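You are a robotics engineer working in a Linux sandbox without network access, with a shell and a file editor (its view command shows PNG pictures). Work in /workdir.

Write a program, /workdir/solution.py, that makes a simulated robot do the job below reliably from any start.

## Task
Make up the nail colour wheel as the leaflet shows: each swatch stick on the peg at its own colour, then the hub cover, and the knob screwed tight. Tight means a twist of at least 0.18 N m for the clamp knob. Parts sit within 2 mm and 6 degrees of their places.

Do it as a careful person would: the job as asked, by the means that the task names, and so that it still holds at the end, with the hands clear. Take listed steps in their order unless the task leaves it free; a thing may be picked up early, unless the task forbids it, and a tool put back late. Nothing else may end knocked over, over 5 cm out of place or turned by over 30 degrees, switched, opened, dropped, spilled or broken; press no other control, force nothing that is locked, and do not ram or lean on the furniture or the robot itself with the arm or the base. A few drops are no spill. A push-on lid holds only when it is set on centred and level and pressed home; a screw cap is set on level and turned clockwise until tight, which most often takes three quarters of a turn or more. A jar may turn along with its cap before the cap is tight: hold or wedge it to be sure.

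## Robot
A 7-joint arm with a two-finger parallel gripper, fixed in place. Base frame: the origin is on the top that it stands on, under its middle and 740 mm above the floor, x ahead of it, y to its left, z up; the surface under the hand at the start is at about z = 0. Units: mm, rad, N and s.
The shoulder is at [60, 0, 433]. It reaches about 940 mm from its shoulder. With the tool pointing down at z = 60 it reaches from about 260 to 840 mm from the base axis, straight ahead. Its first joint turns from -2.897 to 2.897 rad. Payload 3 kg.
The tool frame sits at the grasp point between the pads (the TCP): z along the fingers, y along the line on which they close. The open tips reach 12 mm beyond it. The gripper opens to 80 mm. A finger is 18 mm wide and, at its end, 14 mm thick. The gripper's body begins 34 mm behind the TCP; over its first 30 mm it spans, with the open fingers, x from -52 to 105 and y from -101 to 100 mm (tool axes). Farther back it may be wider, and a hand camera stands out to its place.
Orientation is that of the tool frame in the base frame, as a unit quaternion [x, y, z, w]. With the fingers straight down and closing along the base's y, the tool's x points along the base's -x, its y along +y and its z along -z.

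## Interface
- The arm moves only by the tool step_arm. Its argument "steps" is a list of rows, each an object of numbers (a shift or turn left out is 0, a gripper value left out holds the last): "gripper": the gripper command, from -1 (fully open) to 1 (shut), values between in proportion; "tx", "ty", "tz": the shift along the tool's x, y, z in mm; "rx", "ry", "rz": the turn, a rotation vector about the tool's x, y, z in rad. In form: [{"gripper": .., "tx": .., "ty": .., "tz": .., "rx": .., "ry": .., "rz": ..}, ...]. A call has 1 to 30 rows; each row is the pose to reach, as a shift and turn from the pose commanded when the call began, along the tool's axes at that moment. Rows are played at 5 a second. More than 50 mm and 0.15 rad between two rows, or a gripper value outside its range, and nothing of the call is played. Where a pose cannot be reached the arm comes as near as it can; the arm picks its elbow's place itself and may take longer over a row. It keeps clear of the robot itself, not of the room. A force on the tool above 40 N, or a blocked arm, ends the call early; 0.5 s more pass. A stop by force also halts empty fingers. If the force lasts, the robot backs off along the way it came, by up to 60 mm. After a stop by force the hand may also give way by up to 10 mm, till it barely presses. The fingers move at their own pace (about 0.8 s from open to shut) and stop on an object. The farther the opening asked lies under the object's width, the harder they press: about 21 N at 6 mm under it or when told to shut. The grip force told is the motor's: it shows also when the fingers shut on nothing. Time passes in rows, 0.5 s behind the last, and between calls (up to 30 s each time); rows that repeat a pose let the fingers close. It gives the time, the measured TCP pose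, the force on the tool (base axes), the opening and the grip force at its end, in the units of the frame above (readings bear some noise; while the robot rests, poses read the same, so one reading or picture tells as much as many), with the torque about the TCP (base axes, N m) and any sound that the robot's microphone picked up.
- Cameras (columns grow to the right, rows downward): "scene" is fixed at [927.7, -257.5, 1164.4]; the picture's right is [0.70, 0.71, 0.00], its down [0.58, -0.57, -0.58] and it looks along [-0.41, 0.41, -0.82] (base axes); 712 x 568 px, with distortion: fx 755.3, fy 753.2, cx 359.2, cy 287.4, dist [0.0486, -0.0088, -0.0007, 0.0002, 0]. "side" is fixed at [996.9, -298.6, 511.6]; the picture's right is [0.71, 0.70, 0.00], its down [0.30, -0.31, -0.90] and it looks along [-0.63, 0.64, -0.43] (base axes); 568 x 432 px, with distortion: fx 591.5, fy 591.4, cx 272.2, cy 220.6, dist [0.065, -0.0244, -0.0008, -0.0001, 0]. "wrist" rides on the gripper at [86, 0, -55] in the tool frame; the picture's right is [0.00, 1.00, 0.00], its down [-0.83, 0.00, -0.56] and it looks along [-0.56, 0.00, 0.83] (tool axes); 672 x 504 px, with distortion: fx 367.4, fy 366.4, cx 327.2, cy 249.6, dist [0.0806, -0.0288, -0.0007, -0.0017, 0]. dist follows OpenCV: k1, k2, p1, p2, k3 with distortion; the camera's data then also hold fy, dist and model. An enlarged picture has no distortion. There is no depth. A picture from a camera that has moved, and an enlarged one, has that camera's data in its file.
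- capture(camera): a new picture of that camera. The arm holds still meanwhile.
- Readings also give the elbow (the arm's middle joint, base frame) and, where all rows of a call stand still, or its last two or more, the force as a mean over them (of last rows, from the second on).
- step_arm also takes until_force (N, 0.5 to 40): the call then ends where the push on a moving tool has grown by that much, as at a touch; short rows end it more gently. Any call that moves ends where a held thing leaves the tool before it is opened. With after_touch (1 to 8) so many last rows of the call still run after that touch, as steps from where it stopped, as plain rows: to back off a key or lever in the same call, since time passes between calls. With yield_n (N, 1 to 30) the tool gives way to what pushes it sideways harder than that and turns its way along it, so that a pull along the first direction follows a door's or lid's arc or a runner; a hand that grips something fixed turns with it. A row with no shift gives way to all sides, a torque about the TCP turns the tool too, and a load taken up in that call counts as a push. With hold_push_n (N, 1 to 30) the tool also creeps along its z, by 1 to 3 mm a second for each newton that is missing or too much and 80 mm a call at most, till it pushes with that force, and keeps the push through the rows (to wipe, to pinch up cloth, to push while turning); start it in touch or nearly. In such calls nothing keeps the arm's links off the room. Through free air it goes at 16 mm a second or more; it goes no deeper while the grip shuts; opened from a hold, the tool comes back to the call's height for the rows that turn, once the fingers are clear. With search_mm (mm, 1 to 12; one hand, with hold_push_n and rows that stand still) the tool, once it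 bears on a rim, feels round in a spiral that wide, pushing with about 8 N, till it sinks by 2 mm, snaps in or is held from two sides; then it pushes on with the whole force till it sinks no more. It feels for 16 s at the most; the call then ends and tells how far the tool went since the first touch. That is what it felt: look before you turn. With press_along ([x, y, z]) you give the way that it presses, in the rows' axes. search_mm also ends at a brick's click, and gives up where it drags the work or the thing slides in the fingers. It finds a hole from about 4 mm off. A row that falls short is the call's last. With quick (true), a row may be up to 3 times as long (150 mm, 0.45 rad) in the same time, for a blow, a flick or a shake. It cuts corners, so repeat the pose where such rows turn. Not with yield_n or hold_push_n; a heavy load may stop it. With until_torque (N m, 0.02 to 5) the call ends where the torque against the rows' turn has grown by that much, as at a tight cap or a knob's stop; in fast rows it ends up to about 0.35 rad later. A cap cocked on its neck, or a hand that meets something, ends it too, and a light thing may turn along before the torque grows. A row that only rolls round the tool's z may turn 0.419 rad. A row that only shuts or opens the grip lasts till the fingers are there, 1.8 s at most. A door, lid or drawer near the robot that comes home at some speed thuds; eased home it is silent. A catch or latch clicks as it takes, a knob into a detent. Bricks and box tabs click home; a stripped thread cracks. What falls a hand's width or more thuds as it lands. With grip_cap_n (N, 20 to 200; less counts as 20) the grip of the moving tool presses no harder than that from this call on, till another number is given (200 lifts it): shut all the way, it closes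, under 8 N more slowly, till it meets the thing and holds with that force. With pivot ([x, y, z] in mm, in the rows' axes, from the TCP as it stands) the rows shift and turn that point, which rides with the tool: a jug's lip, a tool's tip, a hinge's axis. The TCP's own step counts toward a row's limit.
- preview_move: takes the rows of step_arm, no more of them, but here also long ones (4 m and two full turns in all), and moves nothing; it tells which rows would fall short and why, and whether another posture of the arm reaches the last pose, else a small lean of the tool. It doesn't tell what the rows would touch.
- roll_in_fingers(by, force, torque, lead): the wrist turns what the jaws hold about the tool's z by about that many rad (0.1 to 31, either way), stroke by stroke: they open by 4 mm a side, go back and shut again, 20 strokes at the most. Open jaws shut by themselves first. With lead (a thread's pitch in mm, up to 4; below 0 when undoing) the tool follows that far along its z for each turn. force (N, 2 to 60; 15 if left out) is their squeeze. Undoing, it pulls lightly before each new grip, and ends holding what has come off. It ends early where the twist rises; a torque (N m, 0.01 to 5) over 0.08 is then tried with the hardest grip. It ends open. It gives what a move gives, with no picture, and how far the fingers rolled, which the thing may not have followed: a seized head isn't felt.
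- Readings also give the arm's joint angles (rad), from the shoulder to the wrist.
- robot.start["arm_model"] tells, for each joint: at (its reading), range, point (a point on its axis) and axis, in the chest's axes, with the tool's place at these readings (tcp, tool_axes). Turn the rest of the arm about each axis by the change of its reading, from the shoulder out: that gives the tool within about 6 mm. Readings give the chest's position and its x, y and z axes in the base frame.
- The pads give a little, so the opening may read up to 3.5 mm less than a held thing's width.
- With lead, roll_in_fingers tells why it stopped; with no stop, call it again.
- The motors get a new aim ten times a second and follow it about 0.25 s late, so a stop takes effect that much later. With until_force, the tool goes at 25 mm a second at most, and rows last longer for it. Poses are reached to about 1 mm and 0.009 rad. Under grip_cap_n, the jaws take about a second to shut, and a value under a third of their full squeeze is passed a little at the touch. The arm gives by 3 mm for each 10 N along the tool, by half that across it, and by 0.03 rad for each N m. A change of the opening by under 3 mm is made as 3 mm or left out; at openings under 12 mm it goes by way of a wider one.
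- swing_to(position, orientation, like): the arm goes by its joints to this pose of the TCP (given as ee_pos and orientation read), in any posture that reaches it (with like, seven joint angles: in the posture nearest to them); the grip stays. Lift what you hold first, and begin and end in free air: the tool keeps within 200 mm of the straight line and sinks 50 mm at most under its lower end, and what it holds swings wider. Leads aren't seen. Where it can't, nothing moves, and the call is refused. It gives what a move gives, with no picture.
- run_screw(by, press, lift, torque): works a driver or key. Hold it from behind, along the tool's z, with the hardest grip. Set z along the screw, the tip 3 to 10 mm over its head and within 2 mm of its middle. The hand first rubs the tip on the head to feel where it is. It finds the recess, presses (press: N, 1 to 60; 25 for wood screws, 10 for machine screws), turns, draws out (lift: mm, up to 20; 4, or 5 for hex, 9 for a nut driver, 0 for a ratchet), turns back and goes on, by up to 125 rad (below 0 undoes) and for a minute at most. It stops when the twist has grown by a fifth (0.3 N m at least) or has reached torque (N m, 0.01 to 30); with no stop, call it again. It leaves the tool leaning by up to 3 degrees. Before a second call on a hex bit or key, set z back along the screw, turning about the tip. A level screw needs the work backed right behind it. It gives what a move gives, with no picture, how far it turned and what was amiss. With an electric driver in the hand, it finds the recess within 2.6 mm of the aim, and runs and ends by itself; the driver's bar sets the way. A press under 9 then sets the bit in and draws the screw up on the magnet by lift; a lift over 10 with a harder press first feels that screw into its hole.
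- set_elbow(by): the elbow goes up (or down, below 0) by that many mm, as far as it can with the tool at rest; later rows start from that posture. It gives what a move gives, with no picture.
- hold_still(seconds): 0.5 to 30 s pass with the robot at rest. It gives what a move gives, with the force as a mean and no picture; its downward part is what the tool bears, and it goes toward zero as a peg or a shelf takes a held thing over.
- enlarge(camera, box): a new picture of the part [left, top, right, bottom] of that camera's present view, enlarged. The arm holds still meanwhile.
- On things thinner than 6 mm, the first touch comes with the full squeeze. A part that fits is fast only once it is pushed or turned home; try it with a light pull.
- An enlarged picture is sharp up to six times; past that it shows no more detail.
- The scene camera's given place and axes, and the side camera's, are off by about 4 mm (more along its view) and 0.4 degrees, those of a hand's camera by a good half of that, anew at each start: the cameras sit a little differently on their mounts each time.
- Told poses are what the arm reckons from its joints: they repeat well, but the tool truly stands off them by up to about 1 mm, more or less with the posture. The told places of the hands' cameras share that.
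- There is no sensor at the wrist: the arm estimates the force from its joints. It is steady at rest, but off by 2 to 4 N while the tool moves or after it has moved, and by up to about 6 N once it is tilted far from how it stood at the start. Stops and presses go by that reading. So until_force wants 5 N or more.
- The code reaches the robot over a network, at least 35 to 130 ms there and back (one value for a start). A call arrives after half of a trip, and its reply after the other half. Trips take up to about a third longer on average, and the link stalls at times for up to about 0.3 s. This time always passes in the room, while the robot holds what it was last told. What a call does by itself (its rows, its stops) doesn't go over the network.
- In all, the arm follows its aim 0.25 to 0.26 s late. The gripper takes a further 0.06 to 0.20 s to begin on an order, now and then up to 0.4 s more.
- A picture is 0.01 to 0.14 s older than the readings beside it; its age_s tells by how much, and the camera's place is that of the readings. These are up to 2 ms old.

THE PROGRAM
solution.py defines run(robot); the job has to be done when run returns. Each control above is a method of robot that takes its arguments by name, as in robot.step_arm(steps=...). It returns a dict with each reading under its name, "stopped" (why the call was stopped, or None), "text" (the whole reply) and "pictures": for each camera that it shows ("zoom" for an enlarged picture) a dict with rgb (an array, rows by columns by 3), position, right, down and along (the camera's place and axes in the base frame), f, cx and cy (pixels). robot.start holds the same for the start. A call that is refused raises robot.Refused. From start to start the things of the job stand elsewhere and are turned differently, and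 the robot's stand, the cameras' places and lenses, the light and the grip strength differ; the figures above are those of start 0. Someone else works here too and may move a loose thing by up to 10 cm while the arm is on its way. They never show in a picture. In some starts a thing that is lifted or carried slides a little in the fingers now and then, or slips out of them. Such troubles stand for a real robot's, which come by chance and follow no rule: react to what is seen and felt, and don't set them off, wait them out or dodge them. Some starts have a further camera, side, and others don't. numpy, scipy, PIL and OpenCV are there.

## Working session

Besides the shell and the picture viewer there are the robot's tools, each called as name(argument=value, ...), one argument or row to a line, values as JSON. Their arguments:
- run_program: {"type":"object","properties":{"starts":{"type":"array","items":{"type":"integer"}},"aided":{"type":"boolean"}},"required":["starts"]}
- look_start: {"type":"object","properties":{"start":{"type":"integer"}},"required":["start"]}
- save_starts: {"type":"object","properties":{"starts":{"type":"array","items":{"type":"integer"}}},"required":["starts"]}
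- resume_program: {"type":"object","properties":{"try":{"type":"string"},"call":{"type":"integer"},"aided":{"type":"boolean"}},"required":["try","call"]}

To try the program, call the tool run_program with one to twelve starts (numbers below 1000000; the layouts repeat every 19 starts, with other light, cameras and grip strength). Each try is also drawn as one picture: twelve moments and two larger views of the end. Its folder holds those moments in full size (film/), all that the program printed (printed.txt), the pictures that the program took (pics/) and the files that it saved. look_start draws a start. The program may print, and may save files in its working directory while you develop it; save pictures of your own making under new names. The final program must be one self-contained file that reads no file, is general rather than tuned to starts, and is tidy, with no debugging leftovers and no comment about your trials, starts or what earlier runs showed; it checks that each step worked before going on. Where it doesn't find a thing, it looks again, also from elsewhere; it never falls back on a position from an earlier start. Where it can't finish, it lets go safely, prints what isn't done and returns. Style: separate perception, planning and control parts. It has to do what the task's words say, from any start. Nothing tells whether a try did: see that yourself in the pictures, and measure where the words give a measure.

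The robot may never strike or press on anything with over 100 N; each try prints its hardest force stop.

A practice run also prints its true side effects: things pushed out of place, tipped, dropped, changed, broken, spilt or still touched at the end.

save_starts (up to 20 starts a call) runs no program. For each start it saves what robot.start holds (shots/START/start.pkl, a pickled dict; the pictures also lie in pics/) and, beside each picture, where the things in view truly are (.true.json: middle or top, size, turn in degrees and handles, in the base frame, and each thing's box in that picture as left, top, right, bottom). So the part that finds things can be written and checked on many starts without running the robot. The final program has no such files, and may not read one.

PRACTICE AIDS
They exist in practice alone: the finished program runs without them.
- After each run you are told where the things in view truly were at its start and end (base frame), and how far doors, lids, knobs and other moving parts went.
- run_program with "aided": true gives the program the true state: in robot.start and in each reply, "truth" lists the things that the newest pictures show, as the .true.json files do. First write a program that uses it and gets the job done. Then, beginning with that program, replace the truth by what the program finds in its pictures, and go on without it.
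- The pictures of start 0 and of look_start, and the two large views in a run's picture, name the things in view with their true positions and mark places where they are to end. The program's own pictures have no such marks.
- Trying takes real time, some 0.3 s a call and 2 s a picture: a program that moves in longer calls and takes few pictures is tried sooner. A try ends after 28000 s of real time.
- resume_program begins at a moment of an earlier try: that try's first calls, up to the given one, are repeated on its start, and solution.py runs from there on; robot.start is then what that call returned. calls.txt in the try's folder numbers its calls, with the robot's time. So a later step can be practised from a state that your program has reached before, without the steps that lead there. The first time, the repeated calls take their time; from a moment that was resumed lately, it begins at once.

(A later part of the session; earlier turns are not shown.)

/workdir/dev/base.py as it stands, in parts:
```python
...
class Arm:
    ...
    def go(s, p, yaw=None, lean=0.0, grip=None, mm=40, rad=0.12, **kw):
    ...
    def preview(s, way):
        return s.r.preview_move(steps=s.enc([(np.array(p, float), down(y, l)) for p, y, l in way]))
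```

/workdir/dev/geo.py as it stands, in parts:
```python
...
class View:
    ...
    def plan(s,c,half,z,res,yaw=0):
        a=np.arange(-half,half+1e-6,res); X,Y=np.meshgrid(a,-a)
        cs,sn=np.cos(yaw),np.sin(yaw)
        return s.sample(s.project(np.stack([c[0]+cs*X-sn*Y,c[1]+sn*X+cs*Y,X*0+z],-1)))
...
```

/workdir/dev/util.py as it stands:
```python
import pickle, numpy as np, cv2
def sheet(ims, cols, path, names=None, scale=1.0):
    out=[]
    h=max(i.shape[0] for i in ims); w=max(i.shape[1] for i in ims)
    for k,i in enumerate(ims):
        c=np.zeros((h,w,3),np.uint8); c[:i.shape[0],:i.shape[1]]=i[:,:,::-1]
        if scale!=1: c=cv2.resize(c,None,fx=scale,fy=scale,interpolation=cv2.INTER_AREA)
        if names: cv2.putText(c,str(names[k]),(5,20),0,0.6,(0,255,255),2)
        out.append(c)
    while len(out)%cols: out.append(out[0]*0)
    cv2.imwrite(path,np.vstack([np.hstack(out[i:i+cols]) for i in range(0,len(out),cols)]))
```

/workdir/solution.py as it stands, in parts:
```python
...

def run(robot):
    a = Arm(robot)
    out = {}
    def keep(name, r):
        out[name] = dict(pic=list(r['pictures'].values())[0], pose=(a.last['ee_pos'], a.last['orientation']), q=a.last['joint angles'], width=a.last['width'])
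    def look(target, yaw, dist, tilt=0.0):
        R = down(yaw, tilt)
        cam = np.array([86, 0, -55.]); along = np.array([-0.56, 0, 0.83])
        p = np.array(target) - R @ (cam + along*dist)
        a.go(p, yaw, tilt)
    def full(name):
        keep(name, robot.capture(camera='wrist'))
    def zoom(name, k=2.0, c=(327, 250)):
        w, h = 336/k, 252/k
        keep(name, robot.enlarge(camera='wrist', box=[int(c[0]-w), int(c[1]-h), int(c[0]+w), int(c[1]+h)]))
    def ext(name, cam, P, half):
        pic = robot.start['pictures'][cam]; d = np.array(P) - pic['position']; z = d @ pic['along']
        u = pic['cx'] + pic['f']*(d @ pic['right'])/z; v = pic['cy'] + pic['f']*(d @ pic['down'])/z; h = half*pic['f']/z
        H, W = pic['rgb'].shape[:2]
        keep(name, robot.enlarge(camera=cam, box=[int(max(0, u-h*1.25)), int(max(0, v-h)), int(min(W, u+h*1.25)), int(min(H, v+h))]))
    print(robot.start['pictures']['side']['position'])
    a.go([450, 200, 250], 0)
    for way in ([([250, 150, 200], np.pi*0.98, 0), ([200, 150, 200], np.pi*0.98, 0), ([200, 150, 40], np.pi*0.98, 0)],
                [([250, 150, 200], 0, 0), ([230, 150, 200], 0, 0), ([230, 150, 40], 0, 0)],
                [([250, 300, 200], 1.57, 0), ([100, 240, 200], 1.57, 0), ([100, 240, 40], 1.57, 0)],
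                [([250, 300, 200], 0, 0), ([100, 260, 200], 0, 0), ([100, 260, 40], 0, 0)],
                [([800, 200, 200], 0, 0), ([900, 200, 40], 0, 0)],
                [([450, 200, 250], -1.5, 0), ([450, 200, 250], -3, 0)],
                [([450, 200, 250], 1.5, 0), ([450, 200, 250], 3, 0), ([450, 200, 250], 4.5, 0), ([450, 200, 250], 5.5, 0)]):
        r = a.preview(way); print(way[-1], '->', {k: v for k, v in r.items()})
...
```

```bash
cd /workdir; head -c 5000 runs/005_start13/printed.txt; ls runs/005_start13/pics/*.png | tr '\n' ' '
```

```text
[-401.5  312.7  401.5]
([200, 150, 40], 3.078760800517997, 0) -> {'stopped': None, 'text': "would fall short: row 1, 2, 3 (row 1: the arm would meet the robot's body; short by 34.0 mm and 0.489 rad; no clear posture reaches the last pose from here; it does with the tool turned by [-0.262, 0.017, 0.0] rad about the base axes)", 'would fall short': "row 1, 2, 3 (row 1: the arm would meet the robot's body; short by 34.0 mm and 0.489 rad; no clear posture reaches the last pose from here; it does with the tool turned by [-0.262, 0.017, 0.0] rad about the base axes)", 'pictures': {}}
([230, 150, 40], 0, 0) -> {'stopped': None, 'text': "would fall short: row 1, 2, 3 (row 1: the arm would meet the robot's body; short by 34.0 mm and 0.0 rad; no clear posture reaches the last pose from here; it does with the tool turned by [0.0, 0.262, 0.0] rad about the base axes)", 'would fall short': "row 1, 2, 3 (row 1: the arm would meet the robot's body; short by 34.0 mm and 0.0 rad; no clear posture reaches the last pose from here; it does with the tool turned by [0.0, 0.262, 0.0] rad about the base axes)", 'pictures': {}}
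([100, 240, 40], 1.57, 0) -> {'stopped': None, 'text': "would fall short: row 2, 3 (row 2: the arm would meet the robot's body; short by 43.0 mm and 0.0 rad; no clear posture reaches the last pose from here; it does with the tool turned by [-0.262, 0.0, 0.0] rad about the base axes)", 'would fall short': "row 2, 3 (row 2: the arm would meet the robot's body; short by 43.0 mm and 0.0 rad; no clear posture reaches the last pose from here; it does with the tool turned by [-0.262, 0.0, 0.0] rad about the base axes)", 'pictures': {}}
([100, 260, 40], 0, 0) -> {'stopped': None, 'text': "would fall short: row 2, 3 (row 2: the arm would meet the robot's body; short by 8.0 mm and 0.0 rad; no clear posture reaches the last pose from here)", 'would fall short': "row 2, 3 (row 2: the arm would meet the robot's body; short by 8.0 mm and 0.0 rad; no clear posture reaches the last pose from here)", 'pictures': {}}
([900, 200, 40], 0, 0) -> {'stopped': None, 'text': 'would fall short: row 2 (row 2: the arm is stretched; short by 118.0 mm and 0.0 rad; no clear posture reaches the last pose from here)', 'would fall short': 'row 2 (row 2: the arm is stretched; short by 118.0 mm and 0.0 rad; no clear posture reaches the last pose from here)', 'pictures': {}}
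([450, 200, 250], -3, 0) -> {'stopped': None, 'text': 'would fall short: row 2 (row 2: joint 2, 7 at its end (1 is at the shoulder); short by 1.0 mm and 0.489 rad; another posture of the arm reaches the last pose)', 'would fall short': 'row 2 (row 2: joint 2, 7 at its end (1 is at the shoulder); short by 1.0 mm and 0.489 rad; another posture of the arm reaches the last pose)', 'pictures': {}}
([450, 200, 250], 5.5, 0) -> {'stopped': None, 'text': 'every row is in reach', 'every row is in reach': '', 'pictures': {}}
[0.325, 0.452, -0.145, 2.464, 0.281, 0.241, 0.719]
[0.147, 0.443, -0.014, 2.473, 0.03, 0.227, 0.105]
[-0.021, 0.449, 0.11, 2.468, -0.23, 0.234, -0.496]
[-0.206, 0.468, 0.253, 2.454, -0.468, 0.257, -1.124]
[-0.387, 0.503, 0.403, 2.431, -0.672, 0.309, -1.782]
[-0.548, 0.548, 0.543, 2.41, -0.845, 0.37, -2.464]
[0.318, 0.407, 0.14, 2.189, -0.105, 0.55, 0.534]
[0.386, 0.874, 0.099, 1.705, -0.141, 0.565, 0.565]
[0.396, 0.668, 0.115, 1.911, -0.131, 0.565, 0.593]
[0.269, 0.864, 0.232, 1.73, -0.319, 0.583, -0.113]
[0.14, 0.862, 0.368, 1.751, -0.489, 0.623, -0.777]
[0.623, 0.815, -0.138, 1.778, 0.194, 0.559, 1.567]
[0.014, 0.908, 0.506, 1.744, -0.661, 0.672, -1.51]
[-0.079, 0.953, 0.613, 1.737, -0.796, 0.716, -2.18]
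[0.134, 1.126, 0.347, 1.246, -0.421, 0.838, -0.993]
[0.295, 1.107, 0.105, 1.222, -0.127, 0.82, 0.431]
[0.44, 1.079, -0.105, 1.274, 0.136, 0.792, 1.496]
[1.089, 0.017, 0.204, 2.96, -0.033, 0.162, -1.815]
[0.187, -0.127, 1.37, 3.032, 0.73, 0.187, -1.463]
[0.108, 0.227, 1.082, 2.813, -0.752, 0.3, -2.094]
[0.41, -0.171, 1.436, 3.032, 0.902, 0.213, 0.148]
OFF [174.78546799 187.25976611 227.6       ] 2.3 time_s: 92.5
ee_pos: [82.3, 259.1, 184.7]
orientation: [-0.507, 0.862, 0.003, 0.0]
force: [-0.7, 0.8, 0.1]
ft_torque: [-0.09, 0.15, 0.02]
width: 79.7
grasp_force: 0.0
joint angles: [0.436, -0.469, 1.471, 3.033, 1.279, 0.49, -0.407]
elbow: [-98.1, 17.1, 718.2]
out of reach, approached as far as the arm can: row 3 (row 3: the arm would meet the robot's body; short by 9.0 mm and 0.087 rad)
joints allow a turn about the tool's z of: [0.0, -3.142]
chest position: [-0.2, 0.2, 432.9]
chest axes: [[1.0, 0.0, 0.0], [0.0, 1.0, 0.0], [0.0, 0.0, 1.0]]
[0.436, -0.469, 1.471, 3.033, 1.279, 0.49, -0.407]
Traceback (most recent call last):
  File "solution.py", line 89, in run
    look([150, 215, 100], yaw, 220)
    ~~~~^^^^^^^^^^^^^^^^^^^^^^^^^^^
  File "solution.py", runs/005_start13/pics/000_scene.png runs/005_start13/pics/000_side.png runs/005_start13/pics/000_wrist.png runs/005_start13/pics/010_zoom.png runs/005_start13/pics/011_zoom.png runs/005_start13/pics/014_zoom.png runs/005_start13/pics/015_zoom.png runs/005_start13/pics/017_zoom.png runs/005_start13/pics/018_zoom.png runs/005_start13/pics/020_zoom.png runs/005_start13/pics/021_zoom.png runs/005_start13/pics/024_zoom.png runs/005_start13/pics/025_zoom.png runs/005_start13/pics/027_zoom.png runs/005_start13/pics/028_zoom.png runs/005_start13/pics/034_zoom.png runs/005_start13/pics/035_zoom.png runs/005_start13/pics/039_zoom.png runs/005_start13/pics/040_zoom.png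 runs/005_start13/pics/044_zoom.png runs/005_start13/pics/045_zoom.png runs/005_start13/pics/048_zoom.png runs/005_start13/pics/049_zoom.png runs/005_start13/pics/054_zoom.png runs/005_start13/pics/055_zoom.png runs/005_start13/pics/060_zoom.png runs/005_start13/pics/061_zoom.png runs/005_start13/pics/065_zoom.png runs/005_start13/pics/066_zoom.png runs/005_start13/pics/069_zoom.png runs/005_start13/pics/073_zoom.png runs/005_start13/pics/077_zoom.png runs/005_start13/pics/082_wrist.png runs/005_start13/pics/083_zoom.png runs/005_start13/pics/086_wrist.png runs/005_start13/pics/087_zoom.png runs/005_start13/pics/089_wrist.png runs/005_start13/pics/090_zoom.png runs/005_start13/pics/094_wrist.png runs/005_start13/pics/095_zoom.png runs/005_start13/pics/097_wrist.png 
```

```bash
cd /workdir/dev; cat >> util.py <<'EOF'
import json, glob, os
def load(run, n):
    f=glob.glob(f'/workdir/runs/{run}*/pics/{n:03d}_*.png')[0]
    p=json.load(open(f[:-4]+'.json')); p['rgb']=cv2.imread(f)[:,:,::-1].copy(); return p
EOF
python3 -c "
from util import *
n=[10,14,17,20,24,27,11,15,18,21,25,28]
sheet([load('005',i)['rgb'] for i in n],4,'a.png',n,0.7)
n=[35,45,49,73,83,90]
sheet([load('005',i)['rgb'] for i in n],3,'b.png',n,0.9)
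"
```

```text
(no output)
```

View /workdir/dev/a.png

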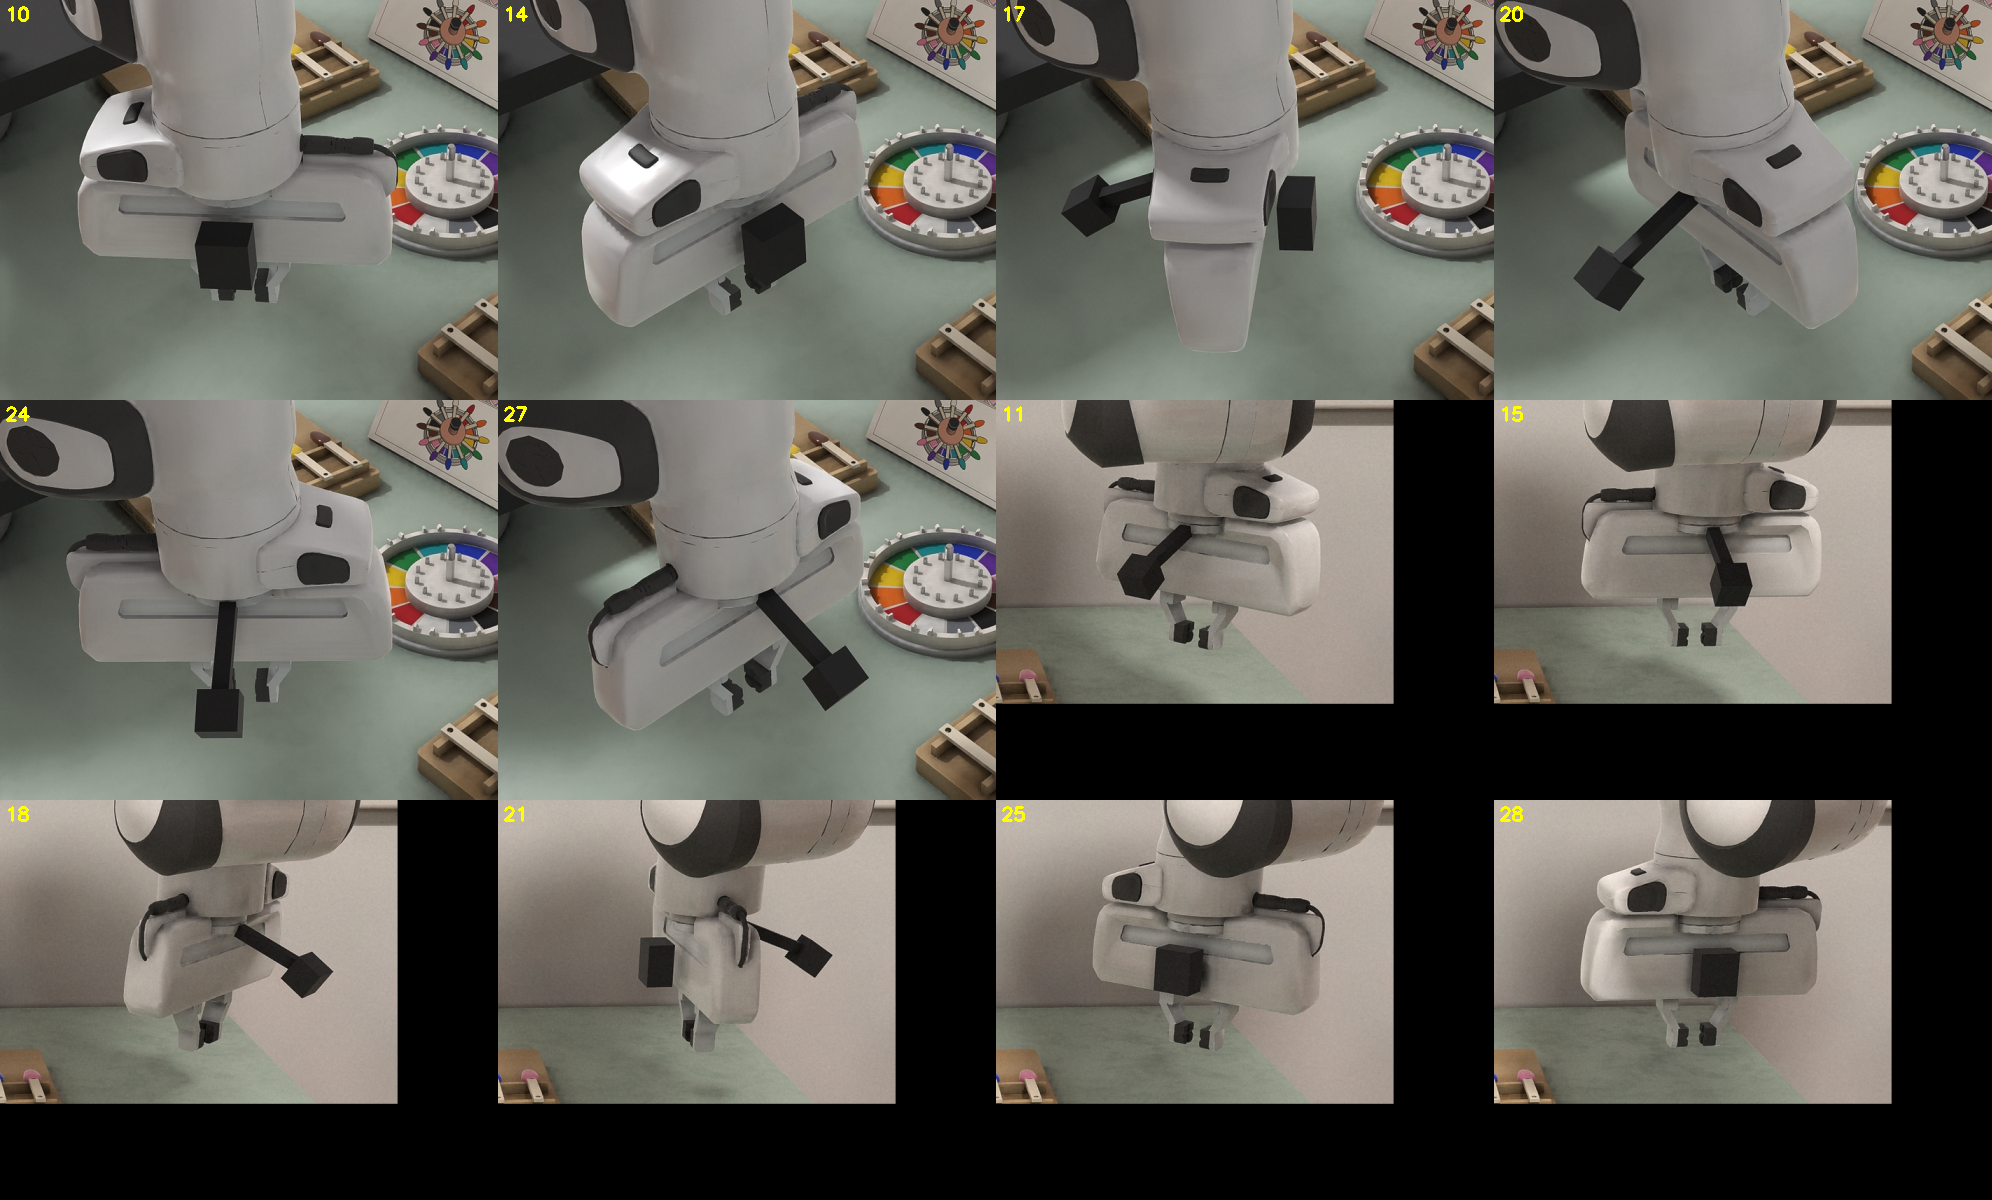

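View /workdir/dev/b.png

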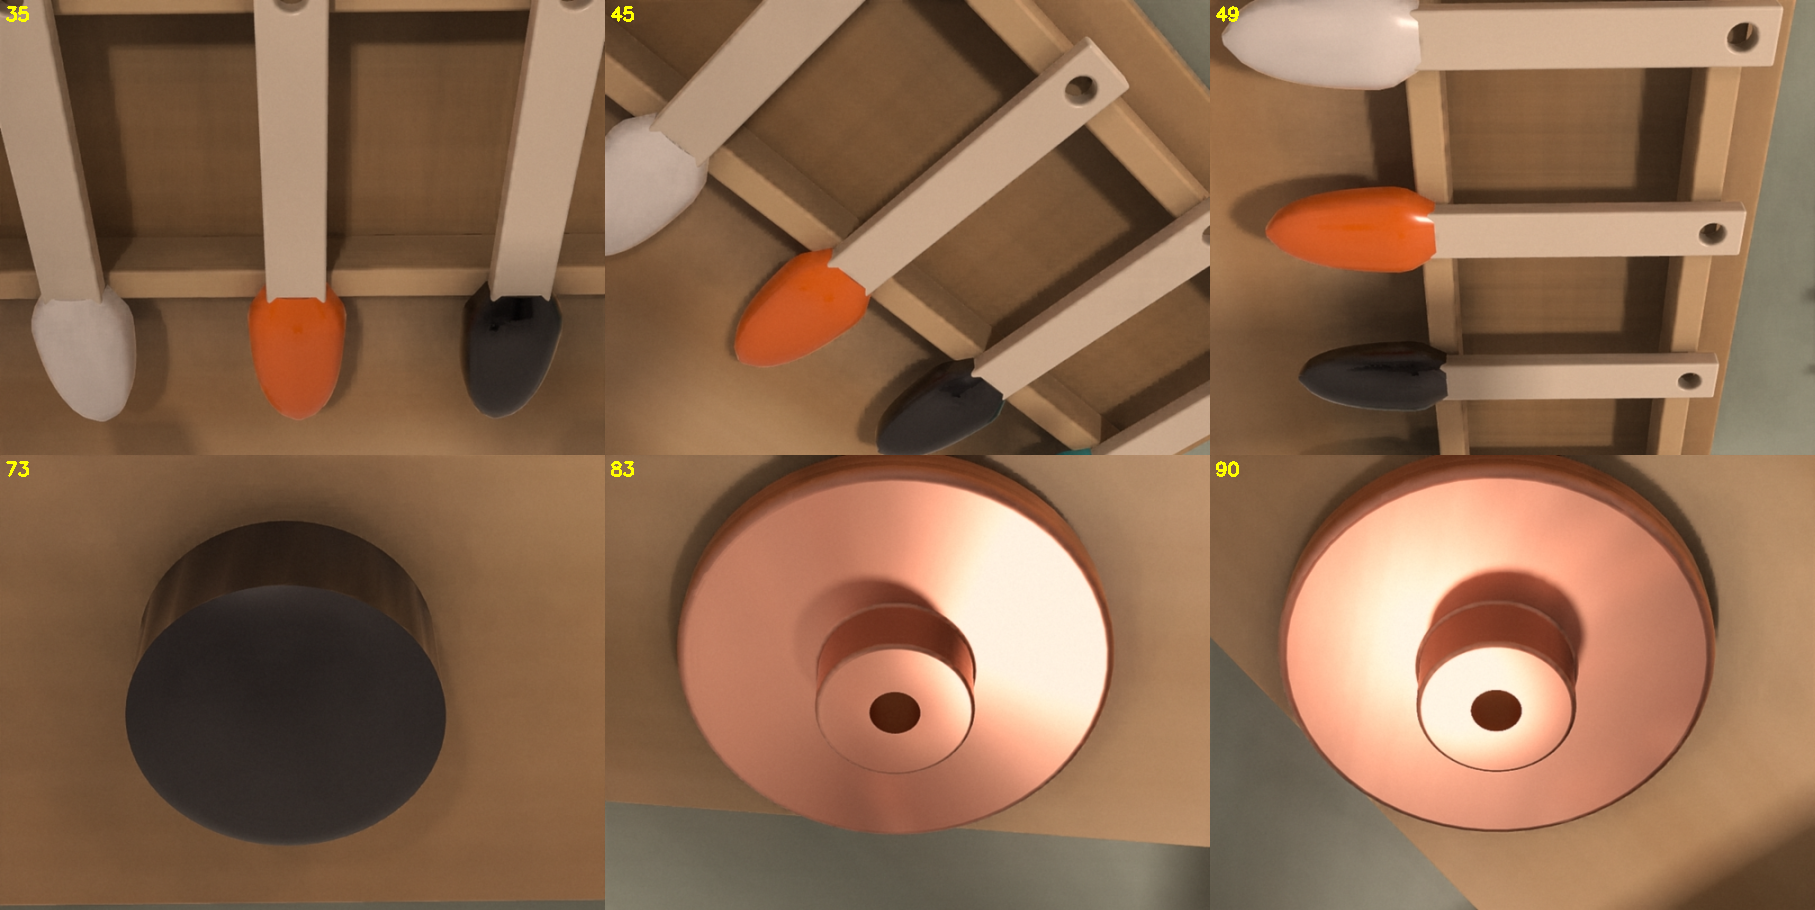

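```bash
cd /workdir/dev; cat > fitstick.py <<'EOF'
from util import *; from geo import *
g,h,j=pickle.load(open('wheelfit.pkl','rb'))
V=[View(load('005',i)).fix(h) for i in (34,35,39,40,44,45,48,49,54,55,60,61,65,66)]
ims=[]
for z in (31,33,34,35,36,38):
    A=np.array([v.plan((630.5,305),50,z,0.1,np.radians(1.3))[330:670] for v in V[::2]])
    im=np.median(A,0).astype(np.uint8).copy()
    for k in range(0,1001,100): cv2.line(im,(k,0),(k,12),(0,255,0),1)
    for k in range(20,340,50): cv2.line(im,(0,k),(12,k),(0,255,0),1)
    ims.append(im)
sheet(ims,2,'a.png',(31,33,34,35,36,38))
V=[View(load('005',i)).fix(h) for i in (69,73,77)]
ims=[np.mean([v.plan((746.3,268),25,z,0.125) for v in V],0).astype(np.uint8) for z in (27,40,41,42)]
V=[View(load('005',i)).fix(h) for i in (83,87,90,95)]
ims+=[np.mean([v.plan((97,309),50,z,0.25) for v in V],0).astype(np.uint8) for z in (27,29,40,41)]
sheet(ims,4,'b.png')
EOF
python3 fitstick.py
```

```text
(no output)
```

View /workdir/dev/a.png

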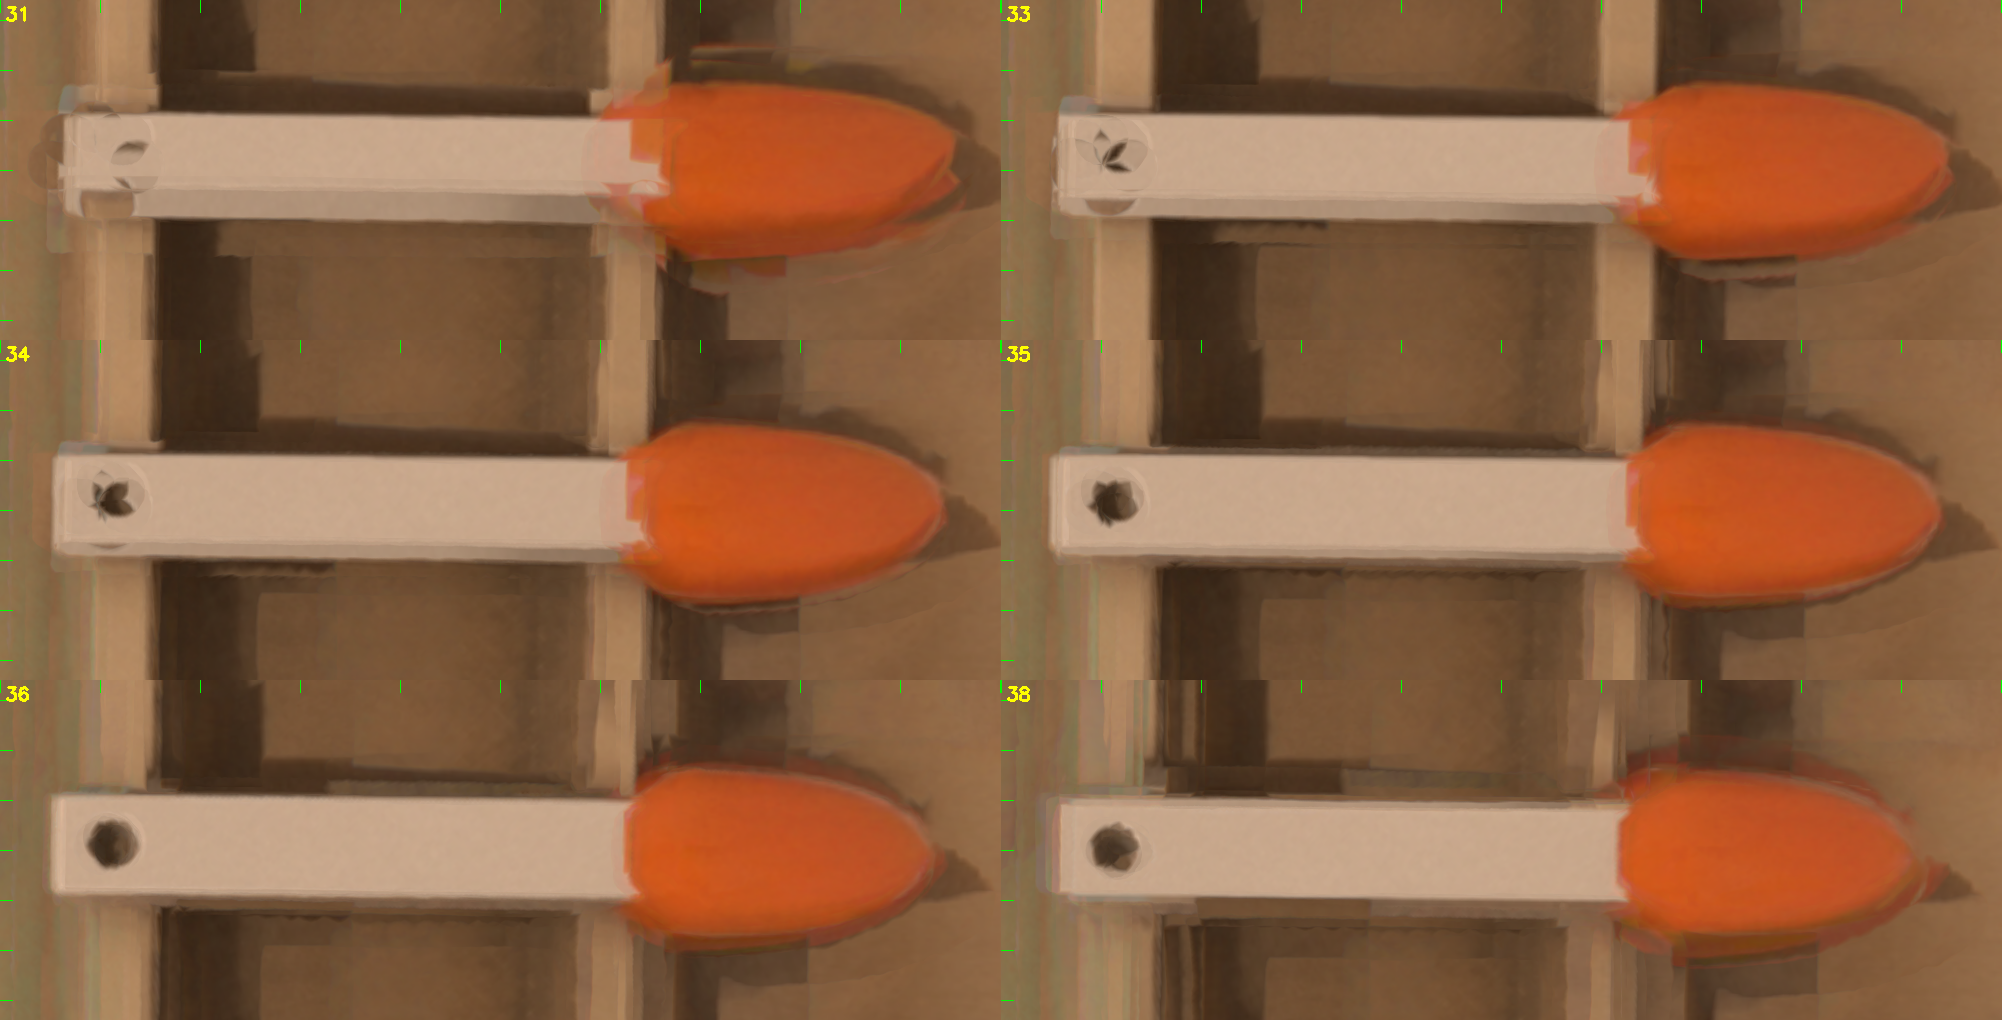

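View /workdir/dev/b.png

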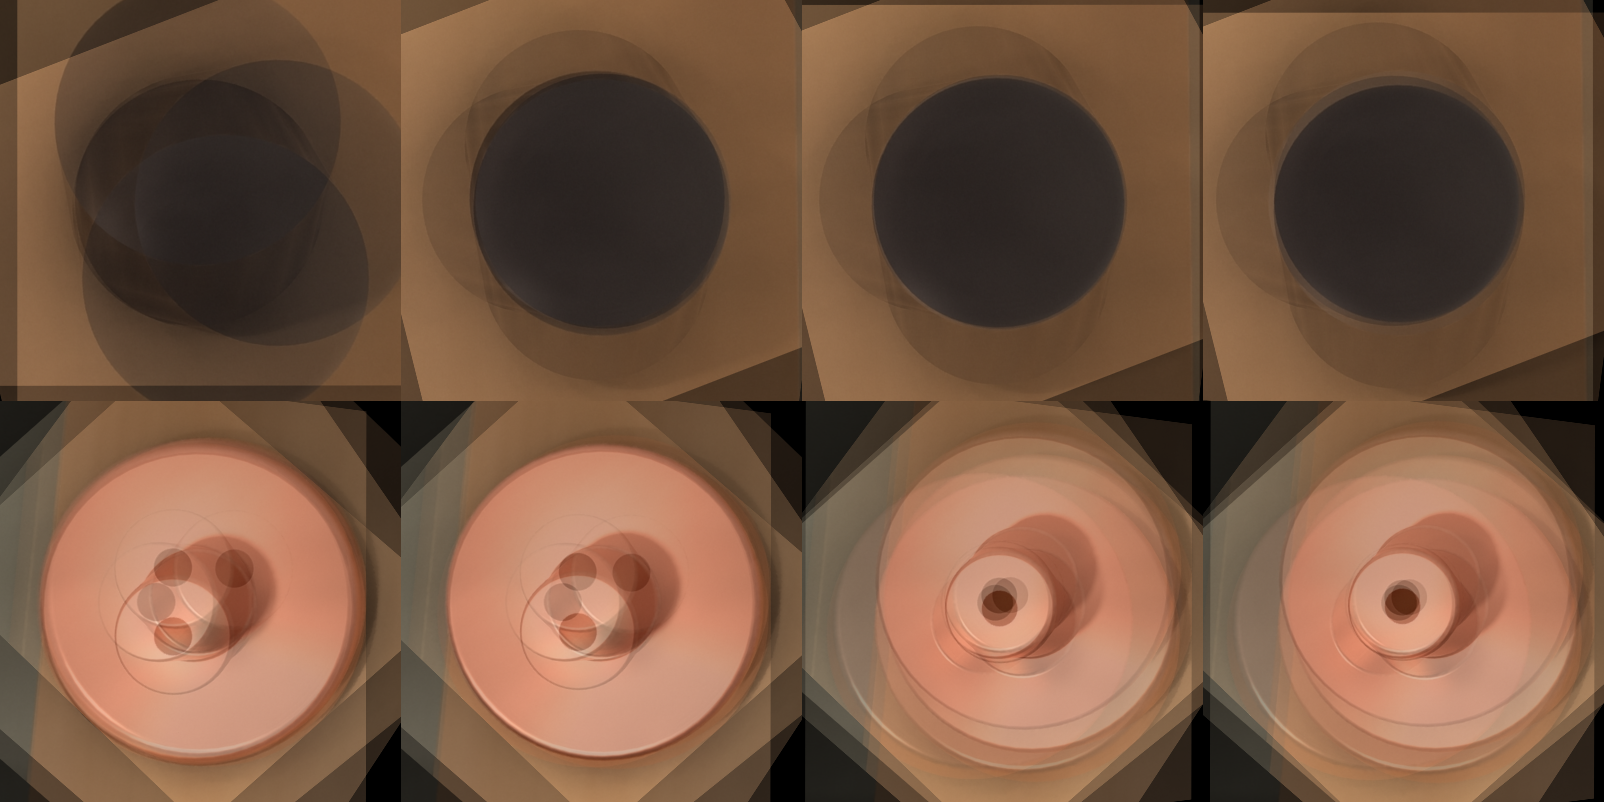

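```bash
cd /workdir; python3 - <<'EOF'
import json,glob,pickle
L={}
for s in range(19):
    T={}
    for f in glob.glob(f'shots/{s}/pics/*.true.json'):
        for t in json.load(open(f))['things']:
            T[(t['name'],tuple(t['centre']))]=(t['name'],t['centre'],t['yaw'])
    L[s]=list(T.values())
pickle.dump(L,open('dev/layouts.pkl','wb'))
import numpy as np
near=[(s,n[:5],c[:2],y) for s in L for n,c,y in L[s] if n in('swatch stick','hub cover','clamp knob') and not 275<np.hypot(c[0]-60,c[1])<770]
print(len(near))
src=open('dev/base.py').read()+f'''
CASES={near!r}
'''+'''
def run(robot):
    a = Arm(robot)
    a.go([420, 200, 180], 1.5)
    print(a.last['joint angles'])
    for s, n, c, y in CASES:
        y = np.radians(y); c = np.array(c); az = np.arctan2(c[1], c[0]-60)
        if n == 'swatc': g = np.r_[c - 7*np.array([np.cos(y), np.sin(y)]), 41]; opts = [(y, l) for l in (0, -10, -20, -30)] + [(y+np.pi, l) for l in (10, 20, 30)]
        elif n == 'hub c': g = np.r_[c, 42]; opts = [(yy, l) for yy, sg in ((np.pi/2, 1), (-np.pi/2, -1)) for l in (0, 10*sg, 20*sg, 30*sg)]
        else: g = np.r_[c, 36]; opts = [(az, l) for l in (0, -5, -10, -15, -20)]
        res = []
        for yaw, l in opts:
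            yaw = az + 1.0 + (yaw - az - 1.0 + np.pi) % (2*np.pi) - np.pi; lr = np.radians(l)
            far = np.array([60+380*np.cos(az), 380*np.sin(az), 130])
            way = [([420, 200, 180], (yaw+1.5)/2, 0), (far, yaw, lr), (g+[0, 0, 35], yaw, lr), (g, yaw, lr)]
            t = a.preview(way)['text']
            if t.startswith('every'): k = 'ok'
            else:
                k = t.split('row ')[1].split(' (')[0].replace(', ', '') + ('B' if 'body' in t else 'J' if 'joint' in t else 'S') + t.split('short by ')[1].split('.')[0] + ('a' if 'another' in t else '')
            res.append(f'{l}:{k}')
        print(s, n, c, int(np.degrees(y)), int(np.hypot(c[0]-60, c[1])), ' '.join(res))
'''
open('solution.py','w').write(src)
EOF
```

```text
44
```

run_program(
  starts=[13],
  aided=true,
)

```text
start 13: the program ran to its end; ended at 23 s after 306 calls; force stops 0; side effects: none; picture: runs/006_start13/film.png
truly, at the start (base frame, mm): colour wheel base middle [453.0, 334.0, 30.0], turned 177.0 degrees; swatch stick middle [206.0, 241.0, 34.0], turned 174.0 degrees; swatch stick middle [630.0, 305.0, 34.0], turned 1.0 degrees; swatch stick middle [217.0, 355.0, 34.0], turned 174.0 degrees; swatch stick middle [203.0, 204.0, 34.0], turned 174.0 degrees; swatch stick middle [629.0, 381.0, 34.0], turned 1.0 degrees; swatch stick middle [631.0, 229.0, 34.0], turned 1.0 degrees; swatch stick middle [214.0, 317.0, 34.0], turned 174.0 degrees; swatch stick middle [632.0, 191.0, 34.0], turned 1.0 degrees; swatch stick middle [221.0, 393.0, 34.0], turned 174.0 degrees; swatch stick middle [629.0, 343.0, 34.0], turned 1.0 degrees; swatch stick middle [210.0, 279.0, 34.0], turned 174.0 degrees; swatch stick middle [630.0, 267.0, 34.0],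 turned 1.0 degrees; hub cover middle [97.0, 309.0, 31.0], turned 174.0 degrees; clamp knob middle [746.0, 268.0, 31.0], turned -179.0 degrees; colour wheel leaflet middle [402.0, 564.0, 133.0], turned 0.0 degrees
truly, at the end (base frame, mm): colour wheel base middle [453.0, 334.0, 30.0], turned 177.0 degrees; swatch stick middle [206.0, 241.0, 34.0], turned 174.0 degrees; swatch stick middle [630.0, 305.0, 34.0], turned 1.0 degrees; swatch stick middle [217.0, 355.0, 34.0], turned 174.0 degrees; swatch stick middle [203.0, 204.0, 34.0], turned 174.0 degrees; swatch stick middle [629.0, 381.0, 34.0], turned 1.0 degrees; swatch stick middle [631.0, 229.0, 34.0], turned 1.0 degrees; swatch stick middle [214.0, 317.0, 34.0], turned 174.0 degrees; swatch stick middle [632.0, 191.0, 34.0], turned 1.0 degrees; swatch stick middle [221.0, 393.0, 34.0], turned 174.0 degrees; swatch stick middle [629.0, 343.0, 34.0], turned 1.0 degrees; swatch stick middle [210.0, 279.0, 34.0], turned 174.0 degrees; swatch stick middle [630.0, 267.0, 34.0], turned 1.0 degrees; hub cover middle [97.0, 309.0, 31.0], turned 174.0 degrees; clamp knob middle [746.0, 268.0, 31.0], turned -179.0 degrees; colour wheel parts board middle [683.0, 287.0, 16.0], turned 1.0 degrees
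ok 20:ok 30:ok 0:234B29 -10:234B56a -20:234B76a -30:234B91a
5 clamp [500. 682.] -140 811 0:34S21 -5:34S5 -10:ok -15:ok -20:ok
6 swatc [190. 207.] 170 244 0:4B19 -10:ok -20:ok -30:ok 10:ok 20:ok 30:ok
6 swatc [184. 170.] 170 210 0:4B19 -10:4B10 -20:ok -30:ok 10:ok 20:ok 30:ok
7 swatc [227. 211.] -168 269 0:ok -10:ok -20:ok -30:ok 10:ok 20:ok 30:ok
8 swatc [223. 211.] 178 266 0:ok -10:ok -20:ok -30:ok 10:ok 20:ok 30:ok
8 swatc [222. 173.] 178 237 0:ok -10:ok -20:ok -30:ok 10:ok 20:ok 30:ok
9 swatc [117. 252.] -142 258 0:34B5 -10:34B8 -20:3B11a -30:3B12a 10:34B8 20:3B11a 30:3B12a
9 hub c [-33. 256.] -142 272 0:4B13 10:ok 20:ok 30:ok 0:234B61 -10:234B86 -20:234B106a -30:234B126a
10 swatc [267. 161.] 178 262 0:ok -10:ok -20:ok -30:ok 10:ok 20:ok 30:ok
10 clamp [816. 207.] -164 783 0:ok -5:ok -10:ok -15:ok -20:ok
11 swatc [223. 209.] -170 265 0:ok -10:ok -20:ok -30:ok 10:ok 20:ok 30:ok
11 swatc [230. 171.] -170 241 0:ok -10:ok -20:ok -30:ok 10:ok 20:ok 30:ok
11 hub c [ 99. 244.] -170 247 0:4B13 10:ok 20:ok 30:ok 0:24B7 -10:234B30 -20:234B46 -30:234B58a
12 clamp [790. 251.] 176 771 0:ok -5:ok -10:ok -15:ok -20:ok
13 swatc [203. 204.] 174 249 0:ok -10:ok -20:ok -30:ok 10:ok 20:ok 30:ok
14 swatc [229. 187.] 178 252 0:ok -10:ok -20:ok -30:ok 10:ok 20:ok 30:ok
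14 swatc [227. 149.] 178 223 0:ok -10:ok -20:ok -30:ok 10:ok 20:ok 30:ok
14 hub c [116. 248.] 178 254 0:4B13 10:ok 20:ok 30:ok 0:4B19 -10:234B23 -20:234B40 -30:234B49a
15 swatc [255. 175.] -175 262 0:ok -10:ok -20:ok -30:ok 10:ok 20:ok 30:ok
15 hub c [132. 259.] -175 268 0:4B13 10:ok 20:ok 30:ok 0:4B17 -10:23B17 -20:234B32a -30:234B42a
15 clamp [793. 291.] -163 788 0:4S22 -5:ok -10:ok -15:ok -20:ok
16 swatc [237. 174.] 168 248 0:ok -10:ok -20:ok -30:ok 10:ok 20:ok 30:ok
16 swatc [229. 136.] 168 216 0:ok -10:ok -20:ok -30:ok 10:ok 20:ok 30:ok
16 hub c [136. 253.] 168 264 0:4B13 10:ok 20:ok 30:ok 0:4B17 -10:234B15 -20:234B29a -30:234B40a
16 clamp [811. 206.] -164 778 0:ok -5:ok -10:ok -15:ok -20:ok
17 swatc [203. 188.] 173 236 0:ok -10:ok -20:ok -30:ok 10:ok 20:ok 30:ok
17 swatc [198. 151.] 173 204 0:ok -10:ok -20:ok -30:ok 10:ok 20:ok 30:ok
17 swatc [208. 226.] 173 270 0:ok -10:ok -20:ok -30:ok 10:ok 20:ok 30:ok
17 hub c [ 96. 260.] 173 262 0:4B13 10:ok 20:ok 30:ok 0:24B9 -10:234B32 -20:234B51a -30:234B61a
18 swatc [265. 162.] 161 261 0:ok -10:ok -20:ok -30:ok 10:ok 20:ok 30:ok
18 swatc [253. 126.] 161 230 0:ok -10:ok -20:ok -30:ok 10:ok 20:ok 30:ok
18 clamp [822. 192.] 162 785 0:4S11 -5:ok -10:ok -15:ok -20:ok
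```

```bash
cd /workdir; cat runs/006*/printed.txt
```

```text
[0.487, 0.166, 0.017, 2.686, -0.007, 0.284, -0.99]
0 swatc [200. 221.] -173 261 0:ok -10:ok -20:ok -30:ok 10:ok 20:ok 30:ok
0 swatc [204. 184.] -173 233 0:ok -10:ok -20:ok -30:ok 10:ok 20:ok 30:ok
0 hub c [ 78. 263.] -173 263 0:4B13 10:ok 20:ok 30:ok 0:234B16 -10:234B40a -20:234B58a -30:234B71a
1 swatc [ 132. -195.] -141 207 0:234J43 -10:234J26 -20:34B4 -30:34B19 10:4B35 20:34B4 30:34B19
1 swatc [ 108. -166.] -141 172 0:234J229 -10:234J33 -20:34J216 -30:34B35 10:34B30 20:34B33 30:34B39
1 swatc [ 156. -225.] -141 244 0:23J37a -10:234J21 -20:4B31 -30:34B5 10:4B22 20:4B31 30:34B5
2 swatc [193. 221.] -172 257 0:ok -10:ok -20:ok -30:ok 10:ok 20:ok 30:ok
2 swatc [198. 183.] -172 229 0:ok -10:ok -20:ok -30:ok 10:ok 20:ok 30:ok
2 hub c [ 72. 262.] -172 262 0:4B13 10:ok 20:ok 30:ok 0:234B18 -10:234B43a -20:234B61a -30:234B74a
3 swatc [206. 202.] 174 249 0:ok -10:ok -20:ok -30:ok 10:ok 20:ok 30:ok
4 swatc [197. 202.] 174 244 0:ok -10:ok -20:ok -30:ok 10:ok 20:ok 30:ok
5 hub c [ 41. 266.] -135 266 0:4B13 10:ok 20:ok 30:ok 0:234B29 -10:234B56a -20:234B76a -30:234B91a
5 clamp [500. 682.] -140 811 0:34S21 -5:34S5 -10:ok -15:ok -20:ok
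6 swatc [190. 207.] 170 244 0:4B19 -10:ok -20:ok -30:ok 10:ok 20:ok 30:ok
6 swatc [184. 170.] 170 210 0:4B19 -10:4B10 -20:ok -30:ok 10:ok 20:ok 30:ok
7 swatc [227. 211.] -168 269 0:ok -10:ok -20:ok -30:ok 10:ok 20:ok 30:ok
8 swatc [223. 211.] 178 266 0:ok -10:ok -20:ok -30:ok 10:ok 20:ok 30:ok
8 swatc [222. 173.] 178 237 0:ok -10:ok -20:ok -30:ok 10:ok 20:ok 30:ok
9 swatc [117. 252.] -142 258 0:34B5 -10:34B8 -20:3B11a -30:3B12a 10:34B8 20:3B11a 30:3B12a
9 hub c [-33. 256.] -142 272 0:4B13 10:ok 20:ok 30:ok 0:234B61 -10:234B86 -20:234B106a -30:234B126a
10 swatc [267. 161.] 178 262 0:ok -10:ok -20:ok -30:ok 10:ok 20:ok 30:ok
10 clamp [816. 207.] -164 783 0:ok -5:ok -10:ok -15:ok -20:ok
11 swatc [223. 209.] -170 265 0:ok -10:ok -20:ok -30:ok 10:ok 20:ok 30:ok
11 swatc [230. 171.] -170 241 0:ok -10:ok -20:ok -30:ok 10:ok 20:ok 30:ok
11 hub c [ 99. 244.] -170 247 0:4B13 10:ok 20:ok 30:ok 0:24B7 -10:234B30 -20:234B46 -30:234B58a
12 clamp [790. 251.] 176 771 0:ok -5:ok -10:ok -15:ok -20:ok
13 swatc [203. 204.] 174 249 0:ok -10:ok -20:ok -30:ok 10:ok 20:ok 30:ok
14 swatc [229. 187.] 178 252 0:ok -10:ok -20:ok -30:ok 10:ok 20:ok 30:ok
14 swatc [227. 149.] 178 223 0:ok -10:ok -20:ok -30:ok 10:ok 20:ok 30:ok
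14 hub c [116. 248.] 178 254 0:4B13 10:ok 20:ok 30:ok 0:4B19 -10:234B23 -20:234B40 -30:234B49a
15 swatc [255. 175.] -175 262 0:ok -10:ok -20:ok -30:ok 10:ok 20:ok 30:ok
15 hub c [132. 259.] -175 268 0:4B13 10:ok 20:ok 30:ok 0:4B17 -10:23B17 -20:234B32a -30:234B42a
15 clamp [793. 291.] -163 788 0:4S22 -5:ok -10:ok -15:ok -20:ok
16 swatc [237. 174.] 168 248 0:ok -10:ok -20:ok -30:ok 10:ok 20:ok 30:ok
16 swatc [229. 136.] 168 216 0:ok -10:ok -20:ok -30:ok 10:ok 20:ok 30:ok
16 hub c [136. 253.] 168 264 0:4B13 10:ok 20:ok 30:ok 0:4B17 -10:234B15 -20:234B29a -30:234B40a
16 clamp [811. 206.] -164 778 0:ok -5:ok -10:ok -15:ok -20:ok
17 swatc [203. 188.] 173 236 0:ok -10:ok -20:ok -30:ok 10:ok 20:ok 30:ok
17 swatc [198. 151.] 173 204 0:ok -10:ok -20:ok -30:ok 10:ok 20:ok 30:ok
17 swatc [208. 226.] 173 270 0:ok -10:ok -20:ok -30:ok 10:ok 20:ok 30:ok
17 hub c [ 96. 260.] 173 262 0:4B13 10:ok 20:ok 30:ok 0:24B9 -10:234B32 -20:234B51a -30:234B61a
18 swatc [265. 162.] 161 261 0:ok -10:ok -20:ok -30:ok 10:ok 20:ok 30:ok
18 swatc [253. 126.] 161 230 0:ok -10:ok -20:ok -30:ok 10:ok 20:ok 30:ok
18 clamp [822. 192.] 162 785 0:4S11 -5:ok -10:ok -15:ok -20:ok
```

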